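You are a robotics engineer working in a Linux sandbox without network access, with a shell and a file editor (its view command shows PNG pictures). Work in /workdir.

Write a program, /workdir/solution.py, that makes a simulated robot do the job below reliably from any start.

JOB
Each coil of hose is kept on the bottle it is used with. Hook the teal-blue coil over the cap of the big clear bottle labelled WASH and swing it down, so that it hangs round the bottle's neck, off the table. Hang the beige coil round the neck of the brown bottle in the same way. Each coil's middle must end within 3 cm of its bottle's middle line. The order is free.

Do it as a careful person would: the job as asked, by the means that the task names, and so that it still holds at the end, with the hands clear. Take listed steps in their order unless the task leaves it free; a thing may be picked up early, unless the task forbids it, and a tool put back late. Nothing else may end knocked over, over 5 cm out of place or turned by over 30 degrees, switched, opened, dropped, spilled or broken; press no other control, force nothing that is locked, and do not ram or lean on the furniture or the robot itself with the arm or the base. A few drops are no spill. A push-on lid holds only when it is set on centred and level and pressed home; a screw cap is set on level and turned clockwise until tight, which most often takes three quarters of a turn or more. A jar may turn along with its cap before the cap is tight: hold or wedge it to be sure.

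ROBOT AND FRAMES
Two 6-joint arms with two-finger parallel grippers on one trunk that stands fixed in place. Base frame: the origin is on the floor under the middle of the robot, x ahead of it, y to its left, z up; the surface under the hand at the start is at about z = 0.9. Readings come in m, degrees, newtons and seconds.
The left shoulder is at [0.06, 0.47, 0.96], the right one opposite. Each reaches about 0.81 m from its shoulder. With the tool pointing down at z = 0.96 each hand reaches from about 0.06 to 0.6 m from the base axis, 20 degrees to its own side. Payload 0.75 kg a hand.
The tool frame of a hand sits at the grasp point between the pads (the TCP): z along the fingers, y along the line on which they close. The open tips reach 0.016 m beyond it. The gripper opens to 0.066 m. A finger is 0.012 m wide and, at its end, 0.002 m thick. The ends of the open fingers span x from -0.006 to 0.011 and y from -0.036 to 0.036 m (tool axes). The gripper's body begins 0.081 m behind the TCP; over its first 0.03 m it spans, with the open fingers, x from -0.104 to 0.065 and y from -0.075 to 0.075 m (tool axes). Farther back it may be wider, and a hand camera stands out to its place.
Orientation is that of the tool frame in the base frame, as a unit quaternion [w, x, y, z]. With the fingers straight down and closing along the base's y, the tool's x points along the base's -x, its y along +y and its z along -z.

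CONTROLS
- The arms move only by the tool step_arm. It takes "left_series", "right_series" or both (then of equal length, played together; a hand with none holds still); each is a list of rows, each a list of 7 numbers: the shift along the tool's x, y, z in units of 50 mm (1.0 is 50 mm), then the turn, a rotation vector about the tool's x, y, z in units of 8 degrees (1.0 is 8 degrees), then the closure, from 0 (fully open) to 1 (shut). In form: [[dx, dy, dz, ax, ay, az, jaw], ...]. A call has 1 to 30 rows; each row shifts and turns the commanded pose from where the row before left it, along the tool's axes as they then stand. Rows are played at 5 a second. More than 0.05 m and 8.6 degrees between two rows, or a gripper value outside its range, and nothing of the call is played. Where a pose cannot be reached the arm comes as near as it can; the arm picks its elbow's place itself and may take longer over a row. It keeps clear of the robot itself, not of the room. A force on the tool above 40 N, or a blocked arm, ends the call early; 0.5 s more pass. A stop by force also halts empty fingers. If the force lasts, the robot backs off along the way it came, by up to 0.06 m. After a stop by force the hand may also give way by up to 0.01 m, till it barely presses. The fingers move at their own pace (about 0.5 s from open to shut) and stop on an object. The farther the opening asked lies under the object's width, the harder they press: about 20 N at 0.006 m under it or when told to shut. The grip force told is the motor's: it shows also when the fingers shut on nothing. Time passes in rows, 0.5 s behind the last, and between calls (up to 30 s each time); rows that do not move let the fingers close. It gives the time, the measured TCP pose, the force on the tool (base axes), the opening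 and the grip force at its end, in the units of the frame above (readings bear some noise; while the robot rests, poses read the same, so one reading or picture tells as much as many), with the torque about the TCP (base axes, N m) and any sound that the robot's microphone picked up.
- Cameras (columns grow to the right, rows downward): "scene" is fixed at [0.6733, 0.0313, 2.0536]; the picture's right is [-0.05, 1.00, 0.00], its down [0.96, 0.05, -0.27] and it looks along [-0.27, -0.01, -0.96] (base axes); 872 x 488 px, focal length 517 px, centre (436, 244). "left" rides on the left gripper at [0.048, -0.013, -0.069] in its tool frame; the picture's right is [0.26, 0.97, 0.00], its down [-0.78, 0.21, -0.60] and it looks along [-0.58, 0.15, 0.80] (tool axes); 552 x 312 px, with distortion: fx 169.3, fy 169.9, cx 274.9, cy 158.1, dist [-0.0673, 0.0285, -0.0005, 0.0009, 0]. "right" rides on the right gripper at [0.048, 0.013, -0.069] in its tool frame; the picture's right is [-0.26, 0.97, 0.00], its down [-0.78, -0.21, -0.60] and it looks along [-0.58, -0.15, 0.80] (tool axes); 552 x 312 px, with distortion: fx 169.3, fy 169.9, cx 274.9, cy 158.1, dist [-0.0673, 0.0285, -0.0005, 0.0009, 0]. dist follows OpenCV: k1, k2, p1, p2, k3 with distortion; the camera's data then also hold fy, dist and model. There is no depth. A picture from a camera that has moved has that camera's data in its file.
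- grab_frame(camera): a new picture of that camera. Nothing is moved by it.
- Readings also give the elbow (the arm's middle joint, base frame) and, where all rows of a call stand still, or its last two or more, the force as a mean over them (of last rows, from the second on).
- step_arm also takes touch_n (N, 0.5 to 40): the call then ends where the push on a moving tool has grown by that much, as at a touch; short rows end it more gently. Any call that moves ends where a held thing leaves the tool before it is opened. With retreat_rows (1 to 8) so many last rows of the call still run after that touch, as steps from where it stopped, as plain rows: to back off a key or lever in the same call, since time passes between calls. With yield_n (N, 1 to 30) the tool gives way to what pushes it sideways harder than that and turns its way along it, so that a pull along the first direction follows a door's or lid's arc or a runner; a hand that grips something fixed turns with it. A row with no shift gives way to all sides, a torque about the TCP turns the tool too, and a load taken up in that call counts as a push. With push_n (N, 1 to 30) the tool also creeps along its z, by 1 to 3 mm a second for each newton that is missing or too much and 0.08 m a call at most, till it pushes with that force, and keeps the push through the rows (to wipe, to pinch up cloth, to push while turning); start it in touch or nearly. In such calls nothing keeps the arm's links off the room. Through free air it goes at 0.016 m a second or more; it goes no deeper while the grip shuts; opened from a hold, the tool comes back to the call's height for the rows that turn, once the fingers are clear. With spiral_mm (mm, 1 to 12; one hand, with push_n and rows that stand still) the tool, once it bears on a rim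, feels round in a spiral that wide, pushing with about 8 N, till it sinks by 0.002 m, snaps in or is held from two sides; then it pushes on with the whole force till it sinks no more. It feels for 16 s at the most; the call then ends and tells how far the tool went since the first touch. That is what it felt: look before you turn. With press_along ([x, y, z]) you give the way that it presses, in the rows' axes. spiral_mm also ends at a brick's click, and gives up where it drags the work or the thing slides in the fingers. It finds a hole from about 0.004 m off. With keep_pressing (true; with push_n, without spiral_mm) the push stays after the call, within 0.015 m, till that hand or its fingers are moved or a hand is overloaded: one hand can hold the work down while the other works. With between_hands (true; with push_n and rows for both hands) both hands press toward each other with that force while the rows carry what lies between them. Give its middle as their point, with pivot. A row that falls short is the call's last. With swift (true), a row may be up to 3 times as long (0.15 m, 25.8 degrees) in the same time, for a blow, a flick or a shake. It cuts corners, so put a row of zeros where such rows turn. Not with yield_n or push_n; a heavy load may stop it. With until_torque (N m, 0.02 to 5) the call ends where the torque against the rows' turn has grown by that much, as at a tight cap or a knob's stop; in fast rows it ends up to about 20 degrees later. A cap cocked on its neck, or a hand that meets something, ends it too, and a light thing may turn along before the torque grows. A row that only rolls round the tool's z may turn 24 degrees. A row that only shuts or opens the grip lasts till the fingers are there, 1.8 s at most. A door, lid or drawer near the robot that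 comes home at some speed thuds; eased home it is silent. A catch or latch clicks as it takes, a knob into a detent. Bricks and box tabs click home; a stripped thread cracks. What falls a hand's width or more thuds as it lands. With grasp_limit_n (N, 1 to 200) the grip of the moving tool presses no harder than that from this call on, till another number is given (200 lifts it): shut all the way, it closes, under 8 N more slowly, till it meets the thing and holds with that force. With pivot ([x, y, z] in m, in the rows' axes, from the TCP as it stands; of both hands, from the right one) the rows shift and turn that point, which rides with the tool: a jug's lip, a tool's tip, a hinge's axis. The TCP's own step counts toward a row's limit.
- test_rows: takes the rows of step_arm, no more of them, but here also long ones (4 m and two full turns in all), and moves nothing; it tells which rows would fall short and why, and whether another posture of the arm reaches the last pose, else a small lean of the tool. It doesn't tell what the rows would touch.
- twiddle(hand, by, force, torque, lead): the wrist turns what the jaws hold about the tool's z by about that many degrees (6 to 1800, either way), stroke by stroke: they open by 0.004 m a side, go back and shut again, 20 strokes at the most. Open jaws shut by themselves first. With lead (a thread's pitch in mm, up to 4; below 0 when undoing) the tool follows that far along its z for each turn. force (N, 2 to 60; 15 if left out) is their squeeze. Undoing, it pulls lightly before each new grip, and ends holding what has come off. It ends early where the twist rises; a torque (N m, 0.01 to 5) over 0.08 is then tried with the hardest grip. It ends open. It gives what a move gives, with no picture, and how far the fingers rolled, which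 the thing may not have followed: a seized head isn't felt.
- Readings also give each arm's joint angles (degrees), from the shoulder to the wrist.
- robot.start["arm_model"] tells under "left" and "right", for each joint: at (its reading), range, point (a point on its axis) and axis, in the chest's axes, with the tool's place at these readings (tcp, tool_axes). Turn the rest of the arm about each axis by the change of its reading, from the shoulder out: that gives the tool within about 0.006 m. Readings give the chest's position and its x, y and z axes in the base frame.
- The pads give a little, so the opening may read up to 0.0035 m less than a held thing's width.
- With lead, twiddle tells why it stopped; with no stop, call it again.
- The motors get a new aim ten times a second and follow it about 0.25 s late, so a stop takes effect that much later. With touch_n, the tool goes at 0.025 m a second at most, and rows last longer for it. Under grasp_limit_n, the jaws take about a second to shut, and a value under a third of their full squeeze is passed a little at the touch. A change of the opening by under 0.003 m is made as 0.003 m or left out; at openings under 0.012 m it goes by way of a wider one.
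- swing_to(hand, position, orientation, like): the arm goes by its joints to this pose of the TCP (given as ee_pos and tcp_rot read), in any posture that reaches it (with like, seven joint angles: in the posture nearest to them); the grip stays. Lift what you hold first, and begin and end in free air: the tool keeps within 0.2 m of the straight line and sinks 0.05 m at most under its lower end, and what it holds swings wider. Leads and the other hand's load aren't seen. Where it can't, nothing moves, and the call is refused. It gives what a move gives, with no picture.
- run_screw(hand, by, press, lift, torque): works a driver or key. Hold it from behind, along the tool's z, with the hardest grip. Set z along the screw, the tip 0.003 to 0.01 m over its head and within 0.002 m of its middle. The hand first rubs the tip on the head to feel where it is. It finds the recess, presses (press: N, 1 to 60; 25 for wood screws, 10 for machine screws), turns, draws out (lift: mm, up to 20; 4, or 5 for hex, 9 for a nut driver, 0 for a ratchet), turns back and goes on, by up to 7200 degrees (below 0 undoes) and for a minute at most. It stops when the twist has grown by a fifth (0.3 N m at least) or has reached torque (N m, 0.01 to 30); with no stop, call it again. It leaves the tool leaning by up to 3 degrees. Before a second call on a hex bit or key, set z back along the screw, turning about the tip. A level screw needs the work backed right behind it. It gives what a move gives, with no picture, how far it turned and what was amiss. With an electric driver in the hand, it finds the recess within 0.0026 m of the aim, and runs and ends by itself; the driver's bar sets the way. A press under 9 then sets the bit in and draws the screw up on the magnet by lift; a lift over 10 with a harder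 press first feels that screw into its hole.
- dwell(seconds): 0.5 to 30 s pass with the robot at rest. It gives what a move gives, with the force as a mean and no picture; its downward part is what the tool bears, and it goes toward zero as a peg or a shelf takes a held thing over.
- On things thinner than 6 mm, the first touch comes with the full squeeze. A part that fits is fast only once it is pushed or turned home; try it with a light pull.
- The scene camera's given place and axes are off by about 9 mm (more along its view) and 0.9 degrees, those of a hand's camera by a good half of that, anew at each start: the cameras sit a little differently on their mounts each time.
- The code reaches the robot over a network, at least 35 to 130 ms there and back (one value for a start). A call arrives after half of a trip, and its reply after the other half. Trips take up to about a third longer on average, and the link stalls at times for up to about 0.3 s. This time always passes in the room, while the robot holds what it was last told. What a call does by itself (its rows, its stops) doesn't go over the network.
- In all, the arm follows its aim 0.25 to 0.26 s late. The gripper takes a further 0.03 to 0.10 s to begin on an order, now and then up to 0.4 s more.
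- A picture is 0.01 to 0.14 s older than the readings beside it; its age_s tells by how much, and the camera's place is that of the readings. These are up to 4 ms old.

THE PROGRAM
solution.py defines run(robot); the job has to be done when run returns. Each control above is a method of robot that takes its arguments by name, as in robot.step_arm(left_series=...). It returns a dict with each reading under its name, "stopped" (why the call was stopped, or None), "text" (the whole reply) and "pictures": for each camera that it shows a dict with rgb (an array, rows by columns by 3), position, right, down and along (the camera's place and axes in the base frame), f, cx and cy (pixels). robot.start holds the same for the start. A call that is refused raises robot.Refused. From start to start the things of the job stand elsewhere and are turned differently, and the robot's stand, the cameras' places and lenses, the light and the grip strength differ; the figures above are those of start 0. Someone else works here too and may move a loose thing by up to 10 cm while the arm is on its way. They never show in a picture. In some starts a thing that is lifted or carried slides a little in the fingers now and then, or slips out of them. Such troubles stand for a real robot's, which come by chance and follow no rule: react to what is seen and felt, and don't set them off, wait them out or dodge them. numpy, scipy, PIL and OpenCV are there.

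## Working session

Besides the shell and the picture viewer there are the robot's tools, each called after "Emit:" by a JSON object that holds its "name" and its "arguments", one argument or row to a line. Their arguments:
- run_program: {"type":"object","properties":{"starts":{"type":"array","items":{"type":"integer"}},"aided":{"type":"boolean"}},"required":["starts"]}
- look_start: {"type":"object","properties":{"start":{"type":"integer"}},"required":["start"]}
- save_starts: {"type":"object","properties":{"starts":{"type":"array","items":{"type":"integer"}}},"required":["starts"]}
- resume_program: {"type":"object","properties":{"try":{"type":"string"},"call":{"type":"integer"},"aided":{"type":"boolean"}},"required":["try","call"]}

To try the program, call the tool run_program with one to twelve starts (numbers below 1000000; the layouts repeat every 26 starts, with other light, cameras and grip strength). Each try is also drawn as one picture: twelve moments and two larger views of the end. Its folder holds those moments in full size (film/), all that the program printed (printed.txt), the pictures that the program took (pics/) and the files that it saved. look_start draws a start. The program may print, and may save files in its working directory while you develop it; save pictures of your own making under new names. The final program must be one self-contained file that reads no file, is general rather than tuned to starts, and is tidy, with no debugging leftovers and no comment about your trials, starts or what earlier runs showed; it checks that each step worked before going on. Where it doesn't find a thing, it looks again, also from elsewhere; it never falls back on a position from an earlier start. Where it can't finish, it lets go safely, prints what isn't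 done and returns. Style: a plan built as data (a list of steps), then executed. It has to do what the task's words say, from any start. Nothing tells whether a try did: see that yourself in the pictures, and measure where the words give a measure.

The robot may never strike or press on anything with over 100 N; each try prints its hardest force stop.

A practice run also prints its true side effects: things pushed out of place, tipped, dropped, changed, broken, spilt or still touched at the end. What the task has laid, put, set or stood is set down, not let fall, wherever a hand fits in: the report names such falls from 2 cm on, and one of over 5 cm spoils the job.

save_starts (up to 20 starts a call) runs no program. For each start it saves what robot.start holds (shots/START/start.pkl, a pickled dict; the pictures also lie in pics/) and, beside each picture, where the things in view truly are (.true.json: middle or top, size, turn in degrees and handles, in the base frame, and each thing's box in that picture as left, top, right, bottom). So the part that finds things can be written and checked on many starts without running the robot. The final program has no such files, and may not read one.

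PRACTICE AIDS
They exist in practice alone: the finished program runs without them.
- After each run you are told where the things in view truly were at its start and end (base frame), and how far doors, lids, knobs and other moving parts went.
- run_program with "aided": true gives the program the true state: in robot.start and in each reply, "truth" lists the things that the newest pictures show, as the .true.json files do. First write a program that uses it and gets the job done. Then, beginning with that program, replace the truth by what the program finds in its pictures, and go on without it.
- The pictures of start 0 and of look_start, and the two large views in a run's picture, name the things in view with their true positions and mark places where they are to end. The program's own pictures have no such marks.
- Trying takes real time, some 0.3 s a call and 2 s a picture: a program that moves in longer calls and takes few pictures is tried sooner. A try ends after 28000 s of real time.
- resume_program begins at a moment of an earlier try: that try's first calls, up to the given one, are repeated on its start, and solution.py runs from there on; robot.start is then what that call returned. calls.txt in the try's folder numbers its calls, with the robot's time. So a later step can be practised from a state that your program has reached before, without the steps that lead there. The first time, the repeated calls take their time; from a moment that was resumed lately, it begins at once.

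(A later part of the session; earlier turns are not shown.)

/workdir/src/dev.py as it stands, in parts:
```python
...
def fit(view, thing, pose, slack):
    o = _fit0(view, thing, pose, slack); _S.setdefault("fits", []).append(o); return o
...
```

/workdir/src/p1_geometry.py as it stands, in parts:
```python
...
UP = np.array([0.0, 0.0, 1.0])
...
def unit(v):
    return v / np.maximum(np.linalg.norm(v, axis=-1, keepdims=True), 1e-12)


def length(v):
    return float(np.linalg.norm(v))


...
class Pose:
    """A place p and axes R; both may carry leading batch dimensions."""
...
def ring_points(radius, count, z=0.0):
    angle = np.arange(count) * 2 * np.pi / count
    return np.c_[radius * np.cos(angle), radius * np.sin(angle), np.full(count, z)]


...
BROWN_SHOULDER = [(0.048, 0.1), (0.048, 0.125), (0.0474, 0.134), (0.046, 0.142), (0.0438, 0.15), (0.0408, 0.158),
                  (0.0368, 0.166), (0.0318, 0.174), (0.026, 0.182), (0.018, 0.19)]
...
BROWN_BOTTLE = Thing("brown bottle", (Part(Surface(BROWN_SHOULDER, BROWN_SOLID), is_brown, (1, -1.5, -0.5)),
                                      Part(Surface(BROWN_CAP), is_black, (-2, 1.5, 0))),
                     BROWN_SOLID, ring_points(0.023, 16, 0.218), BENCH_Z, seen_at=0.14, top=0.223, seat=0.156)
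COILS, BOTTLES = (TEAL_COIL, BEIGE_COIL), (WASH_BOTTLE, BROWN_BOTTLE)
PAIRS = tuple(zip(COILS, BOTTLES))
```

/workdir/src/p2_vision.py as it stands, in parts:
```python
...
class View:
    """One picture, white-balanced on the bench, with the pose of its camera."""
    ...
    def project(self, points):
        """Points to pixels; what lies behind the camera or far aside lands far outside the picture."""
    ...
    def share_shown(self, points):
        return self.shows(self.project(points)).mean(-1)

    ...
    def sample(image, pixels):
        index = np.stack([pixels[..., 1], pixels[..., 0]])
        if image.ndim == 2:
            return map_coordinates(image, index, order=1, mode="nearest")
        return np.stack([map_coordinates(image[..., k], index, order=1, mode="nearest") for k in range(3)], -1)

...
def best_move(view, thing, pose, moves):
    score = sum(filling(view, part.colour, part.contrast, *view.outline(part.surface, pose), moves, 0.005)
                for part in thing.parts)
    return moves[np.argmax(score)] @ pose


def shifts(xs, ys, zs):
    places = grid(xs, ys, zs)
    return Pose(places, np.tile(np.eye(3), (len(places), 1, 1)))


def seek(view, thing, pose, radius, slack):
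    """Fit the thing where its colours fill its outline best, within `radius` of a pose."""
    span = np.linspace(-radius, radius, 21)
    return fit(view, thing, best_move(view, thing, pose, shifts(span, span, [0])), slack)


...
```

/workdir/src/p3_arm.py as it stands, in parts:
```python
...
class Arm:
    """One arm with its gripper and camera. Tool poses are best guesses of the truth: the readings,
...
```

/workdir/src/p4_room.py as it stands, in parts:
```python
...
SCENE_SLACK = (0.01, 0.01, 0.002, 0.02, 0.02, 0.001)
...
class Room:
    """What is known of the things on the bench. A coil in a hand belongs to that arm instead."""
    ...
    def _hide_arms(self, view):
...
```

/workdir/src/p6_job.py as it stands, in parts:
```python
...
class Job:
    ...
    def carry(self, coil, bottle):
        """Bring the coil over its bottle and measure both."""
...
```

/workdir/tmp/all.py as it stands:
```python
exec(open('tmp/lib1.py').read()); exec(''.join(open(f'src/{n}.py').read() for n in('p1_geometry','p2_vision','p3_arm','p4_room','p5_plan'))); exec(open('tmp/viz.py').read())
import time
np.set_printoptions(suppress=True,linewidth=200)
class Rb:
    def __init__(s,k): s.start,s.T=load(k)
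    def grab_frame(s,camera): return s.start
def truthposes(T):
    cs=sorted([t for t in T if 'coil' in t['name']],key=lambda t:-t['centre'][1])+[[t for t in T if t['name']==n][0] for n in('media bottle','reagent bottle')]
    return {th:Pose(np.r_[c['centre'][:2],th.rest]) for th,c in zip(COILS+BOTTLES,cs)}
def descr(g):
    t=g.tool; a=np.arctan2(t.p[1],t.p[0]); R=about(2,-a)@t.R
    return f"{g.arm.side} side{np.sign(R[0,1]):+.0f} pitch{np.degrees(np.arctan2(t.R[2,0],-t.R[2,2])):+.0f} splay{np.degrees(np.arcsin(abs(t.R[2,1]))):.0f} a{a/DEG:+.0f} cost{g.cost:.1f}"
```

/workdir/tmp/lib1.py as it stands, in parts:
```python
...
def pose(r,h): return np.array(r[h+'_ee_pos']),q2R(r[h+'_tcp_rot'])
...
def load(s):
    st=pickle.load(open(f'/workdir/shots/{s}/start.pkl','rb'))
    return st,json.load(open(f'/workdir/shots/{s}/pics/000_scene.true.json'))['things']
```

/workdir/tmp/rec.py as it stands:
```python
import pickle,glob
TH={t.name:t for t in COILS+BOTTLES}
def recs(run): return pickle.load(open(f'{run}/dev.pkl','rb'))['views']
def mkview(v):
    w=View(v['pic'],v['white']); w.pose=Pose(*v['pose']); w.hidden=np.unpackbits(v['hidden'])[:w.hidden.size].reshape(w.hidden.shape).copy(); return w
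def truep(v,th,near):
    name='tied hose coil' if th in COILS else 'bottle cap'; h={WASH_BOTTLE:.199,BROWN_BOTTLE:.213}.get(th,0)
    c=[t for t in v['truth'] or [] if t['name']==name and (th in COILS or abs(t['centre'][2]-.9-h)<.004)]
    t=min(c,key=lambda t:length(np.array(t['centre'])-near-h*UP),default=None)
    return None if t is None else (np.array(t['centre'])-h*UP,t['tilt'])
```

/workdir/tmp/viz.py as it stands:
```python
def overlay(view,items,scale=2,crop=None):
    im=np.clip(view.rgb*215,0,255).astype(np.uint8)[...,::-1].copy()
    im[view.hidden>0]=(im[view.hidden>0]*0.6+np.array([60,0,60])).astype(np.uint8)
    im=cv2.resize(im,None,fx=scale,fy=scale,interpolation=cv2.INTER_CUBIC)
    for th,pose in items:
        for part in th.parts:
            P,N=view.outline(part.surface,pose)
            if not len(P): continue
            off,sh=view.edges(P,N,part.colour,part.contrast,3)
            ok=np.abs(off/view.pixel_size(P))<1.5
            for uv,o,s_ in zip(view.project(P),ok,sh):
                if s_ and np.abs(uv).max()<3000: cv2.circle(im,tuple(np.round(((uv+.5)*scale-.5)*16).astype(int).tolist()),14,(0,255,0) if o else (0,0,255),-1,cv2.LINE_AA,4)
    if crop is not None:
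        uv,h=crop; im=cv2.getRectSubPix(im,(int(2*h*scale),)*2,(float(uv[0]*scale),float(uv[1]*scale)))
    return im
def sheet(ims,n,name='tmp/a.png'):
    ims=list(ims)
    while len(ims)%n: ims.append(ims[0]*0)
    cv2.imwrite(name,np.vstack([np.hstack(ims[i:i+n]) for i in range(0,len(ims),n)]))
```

View /workdir/tmp/a.png

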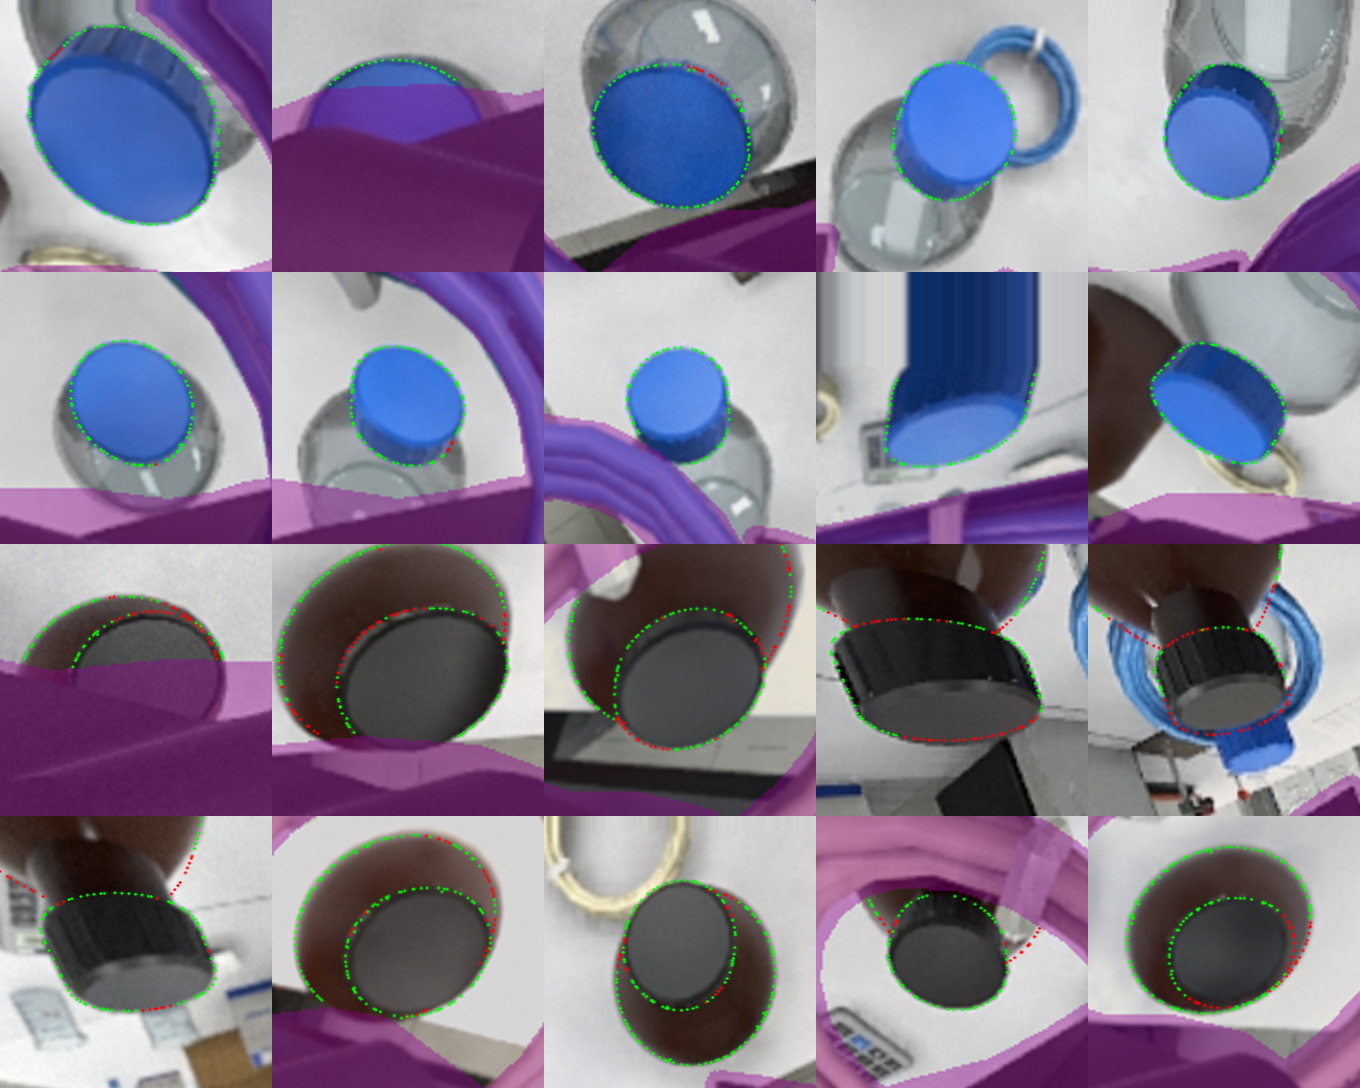

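```bash
cd /workdir; cat > tmp/t.py <<'E'
exec(open('tmp/all.py').read()); exec(open('tmp/rec.py').read())
ims=[]
for run in sorted(glob.glob('runs/00[89]*')):
    k=int(run.split('start')[1]); D=pickle.load(open(run+'/dev.pkl','rb')); r=Rb(k); arms=[Arm(r,s) for s in("left","right")]; room=Room(r,arms)
    V=D['views']
    for v in V:
        if v['tag']!='hand' or v['seen'][0][2]<1.08: continue
        sv=[u for u in V if u['n']==v['n']+1 and u['cam']=='scene']
        if not sv: continue
        coil=TH[v['thing']]; bottle=dict(PAIRS)[coil]; est=Pose(*v['seen'])
        for a in arms:
            c=[c for c in D['calls'] if c['r']['time_s']<=v['t']]; a.reading=c[-1]['r']
        w=View(sv[0]['pic']); w.pose=Pose(*sv[0]['pose']); room._hide_arms(w)
        tc=truep(v,coil,est.p); tb=truep(sv[0],bottle,est.p*[1,1,0]+.9*UP)
        b0=[u for u in V if u['cam']=='scene' and u['thing']==bottle.name][0]; w0=View(b0['pic']); w0.pose=w.pose
        tb0=truep(b0,bottle,b0['seen'][0]); sb0=seek(w0,bottle,Pose(tb0[0]),.04,SCENE_SLACK); eb0=sb0.pose.p+bottle.seen_at*(sb0.pose.axis-UP)-tb0[0]
        s=seek(w,coil,est,0.03,(0.01,0.01,0.0005,0.03,0.03,0.001))
        e=(s.pose.p-tc[0]-eb0)*1000
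        hb=[u for u in V if u['n']==v['n'] and u['tag']=='locate' and u['seen']]
        eh=''
        if hb: p=Pose(*hb[0]['seen']); eh=((est.p-tc[0])-(p.p+.2*p.axis-truep(hb[0],bottle,p.p)[0]-.2*UP))[:2]*1000; eh=eh.round(1)
        print(k,v['n'],coil.name[:4],f"z{est.p[2]:.2f} sc {s.score:.2f} sup {s.support:.2f} shown {s.shown:.2f} relerr scene {e[:2].round(1)} (zerr {(est.p-tc[0])[2]*1000:.0f}) hand {eh}")
        if len(ims)<24: ims.append(overlay(w,[(coil,s.pose)],1.8,(w.project(est.p),60)))
sheet(ims,6)
E
python tmp/t.py
```

```text
5 11 teal z1.22 sc 0.81 sup 0.96 shown 0.71 relerr scene [2.  1.3] (zerr 5) hand [-9.8  7.7]
5 13 teal z1.16 sc 0.69 sup 0.95 shown 0.53 relerr scene [1.6 1.4] (zerr 6) hand [-1.5  2.4]
5 15 teal z1.10 sc 0.71 sup 0.97 shown 0.53 relerr scene [ 3.  -0.1] (zerr 12) hand 
5 30 beig z1.19 sc 0.81 sup 0.95 shown 0.74 relerr scene [ 0.3 -0.2] (zerr 3) hand [-8.8 -2.6]
5 32 beig z1.17 sc 0.79 sup 0.98 shown 0.66 relerr scene [ 0.4 -0.8] (zerr 6) hand 
5 34 beig z1.10 sc 0.43 sup 0.57 shown 0.57 relerr scene [-12.   -0.6] (zerr 6) hand 
5 36 beig z1.21 sc 0.80 sup 0.96 shown 0.69 relerr scene [ 1.4 -0.8] (zerr 6) hand [-5.   1.4]
5 38 beig z1.17 sc 0.70 sup 0.96 shown 0.53 relerr scene [ 0.8 -1. ] (zerr 9) hand [-1.4 -0.3]
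5 40 beig z1.11 sc 0.64 sup 0.92 shown 0.48 relerr scene [ 0.2 -1.8] (zerr 13) hand 
0 12 teal z1.18 sc 0.82 sup 0.97 shown 0.72 relerr scene [-3.5 -0.7] (zerr -11) hand [ 5.1 -4.5]
0 14 teal z1.16 sc 0.80 sup 0.92 shown 0.75 relerr scene [1.6 0.2] (zerr 5) hand 
0 16 teal z1.09 sc 0.38 sup 0.39 shown 0.94 relerr scene [41.5  7.2] (zerr -2) hand 
0 35 beig z1.19 sc 0.63 sup 0.95 shown 0.44 relerr scene [-1.5 -2.8] (zerr -6) hand [8.3 4.3]
0 37 beig z1.17 sc 0.41 sup 1.00 shown 0.17 relerr scene [3.4 2.9] (zerr 5) hand [ 1.8 -1.4]
0 39 beig z1.10 sc 0.24 sup 1.00 shown 0.10 relerr scene [3.6 7. ] (zerr 8) hand 
1 11 teal z1.20 sc 0.75 sup 0.96 shown 0.62 relerr scene [-0.4 -2.2] (zerr -0) hand [-3.8 -4.3]
1 13 teal z1.16 sc 0.68 sup 0.90 shown 0.56 relerr scene [ 1.3 -6.1] (zerr 10) hand [-1.9 -2.2]
1 15 teal z1.11 sc 0.68 sup 0.88 shown 0.59 relerr scene [ 1.9 -4.1] (zerr 9) hand 
1 31 beig z1.20 sc 0.79 sup 0.95 shown 0.70 relerr scene [-2.3  4.4] (zerr -9) hand 
1 33 beig z1.20 sc 0.80 sup 0.97 shown 0.68 relerr scene [-1.7  4.5] (zerr -8) hand 
1 36 beig z1.19 sc 0.80 sup 0.95 shown 0.70 relerr scene [-1.9  4. ] (zerr -7) hand 
1 39 beig z1.19 sc 0.79 sup 0.95 shown 0.70 relerr scene [-1.9  3.9] (zerr -7) hand 
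11 11 teal z1.18 sc 0.81 sup 0.95 shown 0.74 relerr scene [-0.2  2.2] (zerr -0) hand [-6.8 -3.4]
11 13 teal z1.16 sc 0.72 sup 0.96 shown 0.57 relerr scene [ 1.8 -0.2] (zerr 3) hand [-1.5 -0.2]
11 15 teal z1.10 sc 0.72 sup 0.96 shown 0.56 relerr scene [ 2.8 -0.6] (zerr 7) hand Traceback (most recent call last):
  File "/workdir/tmp/t.py", line 16, in <module>
    tb0=truep(b0,bottle,b0['seen'][0]); sb0=seek(w0,bottle,Pose(tb0[0]),.04,SCENE_SLACK); eb0=sb0.pose.p+bottle.seen_at*(sb0.pose.axis-UP)-tb0[0]
                                                                ~~~^^^
TypeError: 'NoneType' object is not subscriptable
```

View /workdir/tmp/a.png

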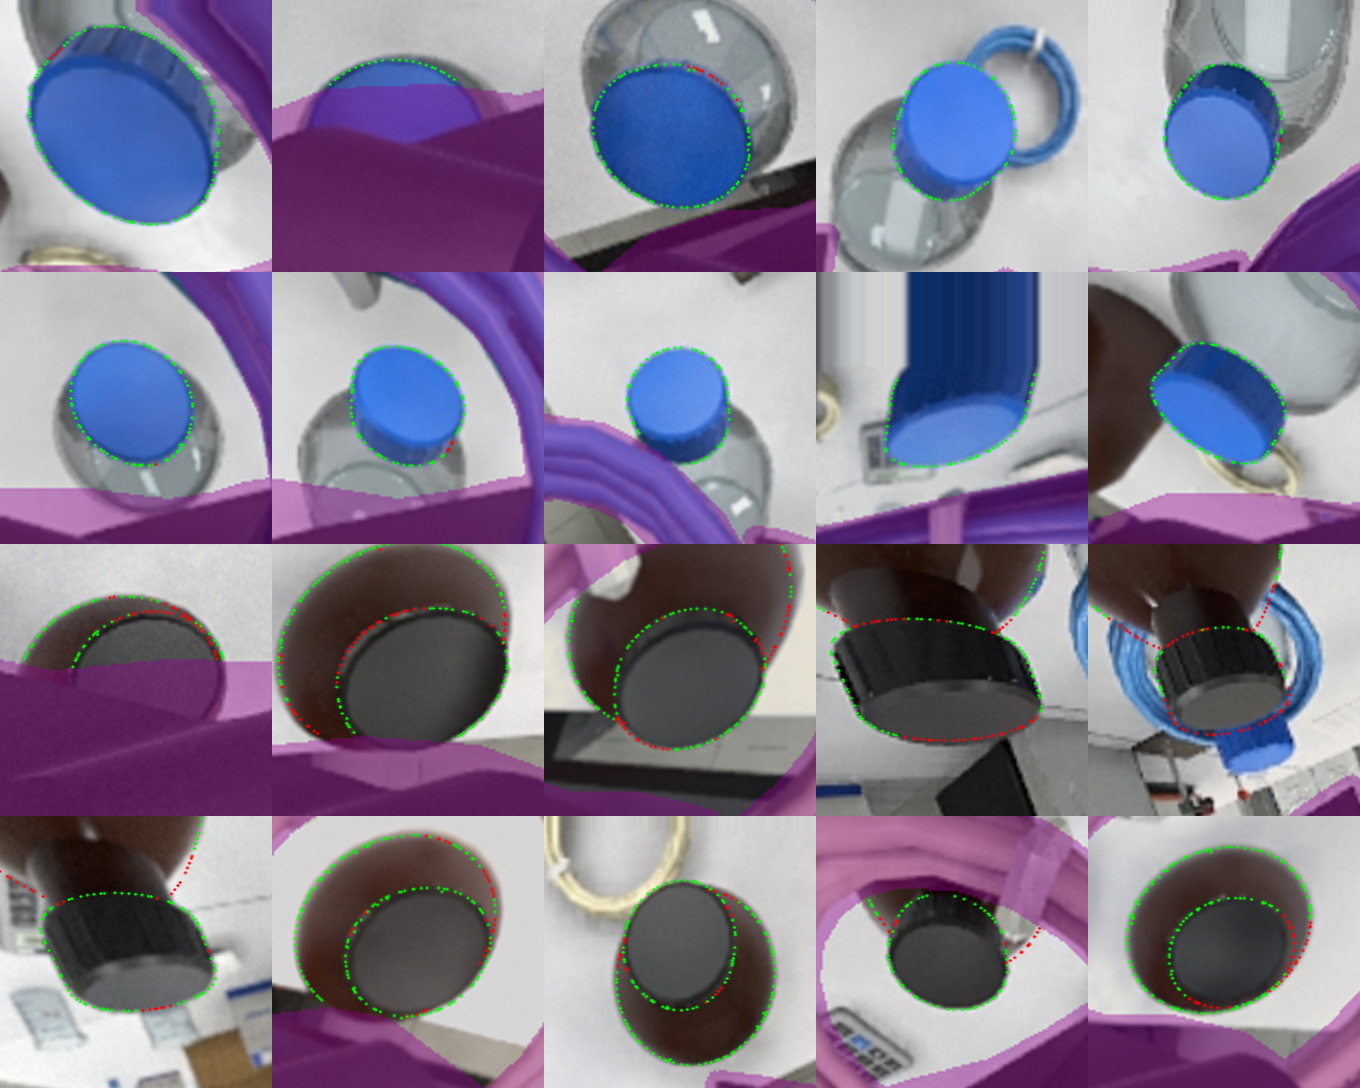

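```bash
cd /workdir; grep -h "scene" runs/009*/dev.txt | grep -E "NOT FOUND" | sed -E 's/pic[0-9]+//; s/score.*shown ([0-9.]+).*/shown \1/' | awk '{k=$2" "$3; s=$NF; b=(s>0.7)?"open":"hidden"; c[k" "b]++} END{for(x in c)print x,c[x]}'; head -12 runs/009_start11/dev.txt | cut -c1-170; grep -h "scene teal" runs/009_start1/dev.txt | grep -E "pic(19|2[0-4])" | cut -c1-170
cat > tmp/t.py <<'E'
exec(open('tmp/all.py').read()); exec(open('tmp/rec.py').read())
ims=[]
for run,name,ns in (('runs/009_start11','brown bottle',(1,2,3)),('runs/009_start1','teal-blue coil',(18,19,20,22,23)),('runs/009_start0','teal-blue coil',(17,21,24,25,26))):
    for v in recs(run):
        if v['cam']=='scene' and v['thing']==name and v['n'] in ns:
            th=TH[name]; w=mkview(v); t=truep(v,th,np.array([.4,.05,1.0]))
            p=Pose(*v['seen']) if v['seen'] else seek(w,th,Pose(t[0]),.04,SCENE_SLACK).pose
            print(run,v['n'],v['seen'] is not None,p.p.round(3),t)
            ims.append(overlay(w,[(th,p)],2.4,(w.project(p.p+th.seen_at*UP),55)))
sheet(ims,5)
E
python tmp/t.py
```

```text
beige coil: hidden 2
brown bottle: hidden 1
brown bottle: open 4
WASH bottle: hidden 4
mounts [[-7.6, 2.4, 9.2], [-2.8, 2.2, -2.0]]
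== find teal-blue coil t=0 cpu=0
    pic1 scene WASH bottle: score 1.00 (sup 1.00 shown 1.00 n 43) at [0.486, 0.312, 1.099] lean 0.0 ERR [-16.2, 20.3, -0.0] truetilt 0
    pic1 scene brown bottle: score 0.74 (sup 0.74 shown 1.00 n 56) at [0.419, 0.028, 1.113] lean 0.4 ERR [-83.5, -263.9, 14.1] truetilt 0
    pic1 scene teal-blue coil: score 0.94 (sup 0.94 shown 1.00 n 139) at [0.635, 0.208, 0.913] lean 0.0 ERR [-16.1, 16.2, 0.2] truetilt 0
    pic1 scene beige coil: score 0.93 (sup 0.93 shown 1.00 n 124) at [0.556, -0.152, 0.913] lean 0.6 ERR [-24.0, 12.4, 0.5] truetilt 0
== gauge teal-blue coil t=0 cpu=1
    grasp left side+1 pitch+32 splay0 a-107 cost0.7
      call left t=2.3 rows=3 p=[0.3001, 0.4699, 1.1583] F=2 gap=0.0399 
      call left t=9.5 rows=30 p=[0.4106, 0.3275, 1.1799] F=14 gap=0.0399 
      call left t=11.3 rows=6 p=[0.4192, 0.313, 1.183] F=13 gap=0.0399 
     move miss [-0.1, -1.3, -2.1] q [-29.   1.  72.  12.  77. 150.]
    pic22 scene teal-blue coil: score 0.53 (sup 0.53 shown 1.00 n 77) at [0.43, 0.077, 1.055] lean 0.9 ERR [12.8, -4.9, 6.4] truetilt 24
runs/009_start11 1 True [0.417 0.029 0.9  ] None
runs/009_start11 3 True [0.44  0.008 0.9  ] (array([0.44 , 0.012, 0.9  ]), 0)
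runs/009_start1 18 True [0.422 0.087 1.055] (array([0.417, 0.082, 1.049]), 24)
runs/009_start1 19 True [0.422 0.087 1.055] (array([0.417, 0.082, 1.049]), 24)
runs/009_start1 20 True [0.422 0.087 1.055] (array([0.417, 0.082, 1.049]), 24)
runs/009_start1 22 True [0.43  0.077 1.055] (array([0.417, 0.082, 1.049]), 24)
runs/009_start1 23 True [0.43  0.077 1.055] (array([0.417, 0.082, 1.049]), 24)
runs/009_start0 17 True [ 0.356 -0.028  0.913] (array([ 0.371, -0.025,  1.046]), 30)
runs/009_start0 21 True [ 0.359 -0.03   0.913] (array([ 0.373, -0.028,  1.046]), 27)
runs/009_start0 24 True [ 0.359 -0.03   0.913] (array([ 0.374, -0.028,  1.046]), 27)
runs/009_start0 25 True [ 0.394 -0.027  1.058] (array([ 0.376, -0.03 ,  1.044]), 26)
```

View /workdir/tmp/a.png

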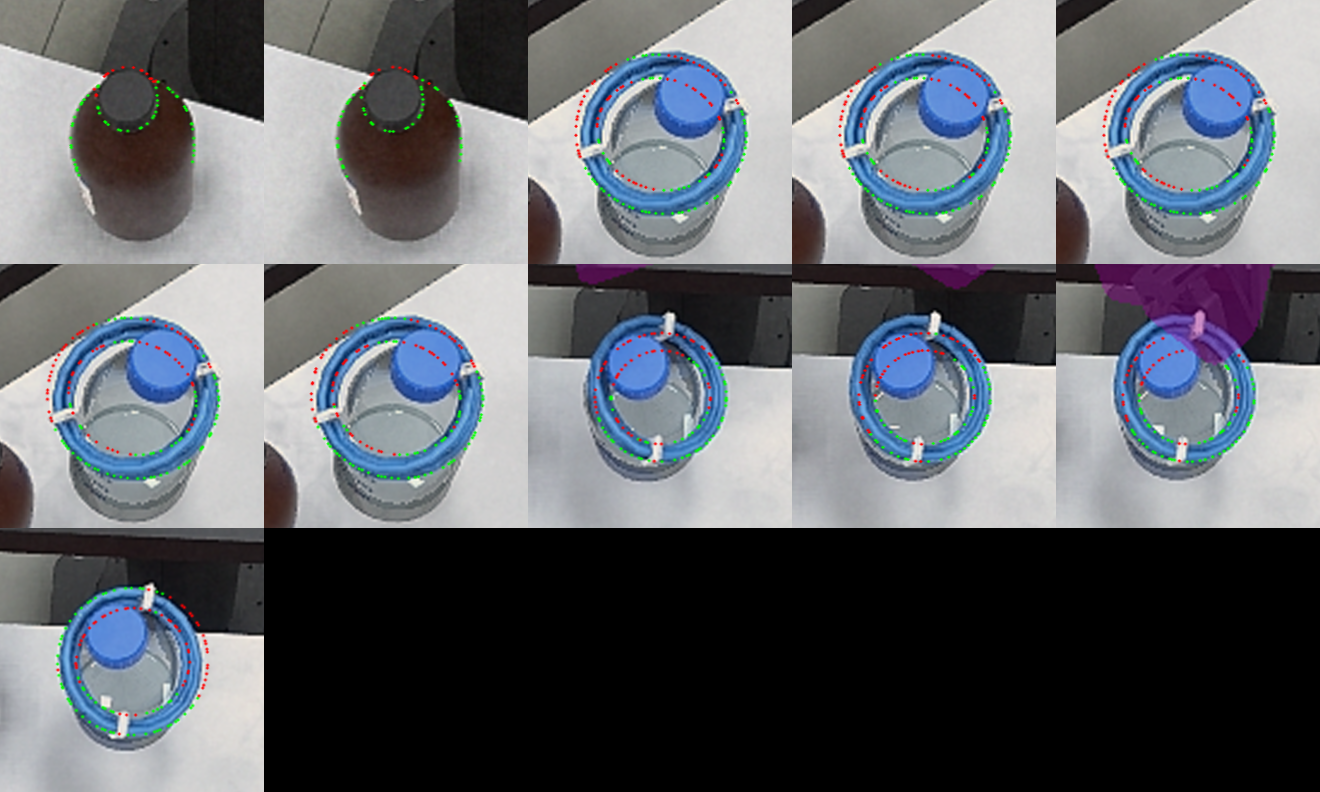

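```bash
cd /workdir; cat > tmp/t.py <<'E'
exec(open('tmp/all.py').read()); exec(open('tmp/rec.py').read())
cands={b:[] for b in BOTTLES}
for run in sorted(glob.glob('runs/00[89]*')):
    k=int(run.split('start')[1]); P=truthposes(Rb(k).T); done=set()
    for v in recs(run):
        if v['cam']=='scene' or v['n'] in done or v['t']>(200 if k!=1 else 165): continue
        done.add(v['n']); w=mkview(v)
        for b in BOTTLES:
            pts=P[b].carry(np.vstack([ring_points(.05,8,z) for z in(.1,.16)]+[ring_points(.025,8,.22)]))
            d=P[b].p+.16*UP-w.pose.p; el=np.degrees(np.arcsin(-unit(d)[2]))
            if w.share_shown(pts)>.95 and abs(el)<35: cands[b].append((length(d)+abs(el)/150,el,length(d),k,v['n'],w,P[b]))
ims=[]
W=[(0.0505, 0.0), (0.0505, 0.128), (0.048, 0.142), (0.042, 0.155), (0.032, 0.168), (0.022, 0.178),(0.022, 0.186), (0.0255, 0.187), (0.0255, 0.211), (0, 0.2111)]
B=[(0.048, 0.0), *BROWN_SHOULDER, (0.017, 0.203), (0.0217, 0.204), (0.0217, 0.223), (0, 0.2231)]
for b,prof in zip(BOTTLES,(W,B)):
    for _,el,d,k,n,w,p in sorted(cands[b],key=lambda c:c[0])[:4]:
        s=fit(w,b,best_move(w,b,p,shifts(*[np.linspace(-.03,.03,13)]*3)),(.012,.012,.012,.03,.03,.001)); p=s.pose
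        print(b.name,k,n,round(el),round(d,2),round(s.score,2))
        u=unit(np.cross(p.axis,p.p-w.pose.p)); X,Z=np.meshgrid(np.arange(-.07,.07,.0004),np.arange(.24,.06,-.0004))
        im=np.clip(w.sample(w.rgb,w.project(p.p+X[...,None]*u+Z[...,None]*p.axis))**.7*225,0,255).astype(np.uint8)[...,::-1].copy()
        for sg in(-1,1): cv2.polylines(im,[np.array([((sg*r+.07)/.0004,(.24-z)/.0004) for r,z in prof],np.int32)],False,(0,255,0),1)
        for z in np.arange(.08,.24,.02): cv2.putText(im,f"{z*1000:.0f}-",(0,int((.24-z)/.0004)+4),0,.4,(0,0,255))
        ims.append(im)
sheet(ims,4)
E
python tmp/t.py
```

```text
WASH bottle 1 25 -10 0.37 0.8
WASH bottle 1 27 -13 0.38 0.56
WASH bottle 1 21 26 0.29 0.83
WASH bottle 2 34 27 0.33 0.85
brown bottle 11 24 -13 0.33 0.41
brown bottle 11 26 -17 0.32 0.43
brown bottle 0 12 24 0.36 0.63
brown bottle 2 13 33 0.36 0.6
```

View /workdir/tmp/a.png

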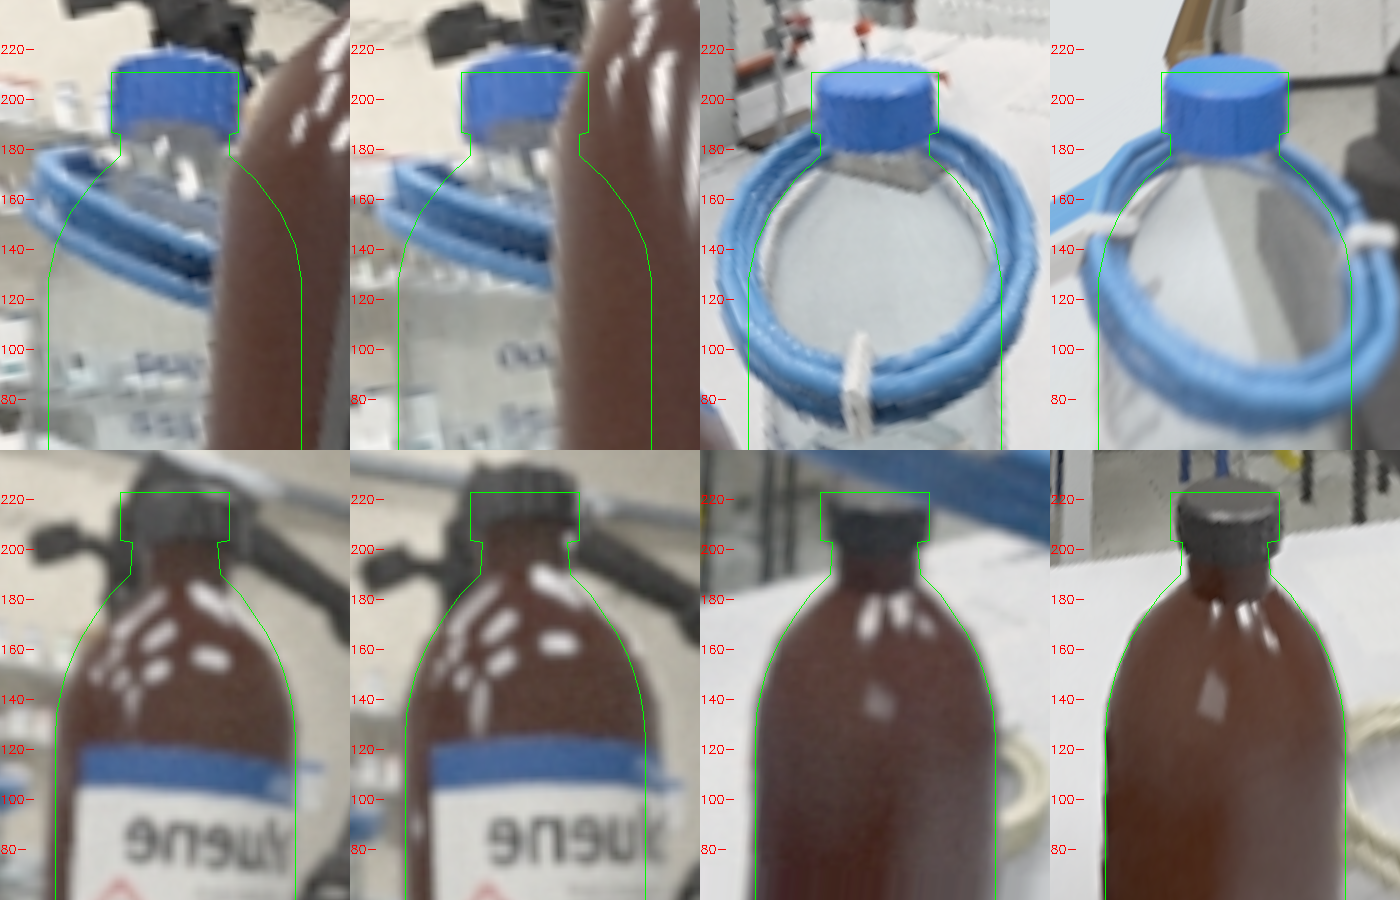

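```bash
cd /workdir; cat > tmp/t.py <<'E'
exec(open('tmp/all.py').read()); exec(open('tmp/rec.py').read())
ims=[]
for run in sorted(glob.glob('runs/00[89]*')):
    last={};out=[]; R=recs(run); lastpose={}
    for v in R:
        for t in v['truth'] or []:
            if 'bottle' in t['name'] and 'cap' not in t['name']:
                c=np.array(t['centre'])
                if t['name'] in last and length(c-last[t['name']])>.004: out.append(f"t{v['t']} {t['name'][:5]} {((c-last[t['name']])*1000)[:2].round()}")
                last[t['name']]=c
        if v['cam']=='scene' and v['thing']=='brown bottle':
            if v['seen']: lastpose=Pose(*v['seen'])
            if (v['seen'] is None or v is [u for u in R if u['thing']=='brown bottle'][-1]):
                w=mkview(v); s=seek(w,BROWN_BOTTLE,lastpose,.03,SCENE_SLACK); print(run,v['n'],v['seen'] is not None,round(s.support,2),round(s.shown,2),s.count)
                ims.append(overlay(w,[(BROWN_BOTTLE,s.pose)],2,(w.project(s.pose.p+.13*UP),55)))
    print(run,out)
sheet(ims,6)
E
python tmp/t.py
```

```text
runs/008_start5 46 True 0.79 1.0 77
runs/008_start5 ['t195.1 reage [-4.  3.]', 't213.8 reage [ 8. -4.]']
runs/009_start0 40 False 0.0 0.12 0
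runs/009_start0 41 False 1.0 0.18 13
runs/009_start0 44 True 0.76 1.0 52
runs/009_start0 []
runs/009_start1 57 True 0.73 1.0 53
runs/009_start1 ['t239.0 media [0. 4.]', 't239.0 reage [-39.  52.]']
runs/009_start11 58 True 0.7 0.44 23
runs/009_start11 ['t250.3 reage [-25. -12.]']
runs/009_start17 35 False 0.0 0.19 0
runs/009_start17 40 True 0.64 1.0 48
runs/009_start17 ['t101.2 media [-10.   4.]', 't187.7 reage [-2.  5.]']
runs/009_start2 35 False 0.0 0.18 0
runs/009_start2 40 True 0.65 1.0 50
runs/009_start2 []
runs/009_start4 38 False 0.0 0.12 0
runs/009_start4 43 True 0.76 1.0 61
runs/009_start4 []
```

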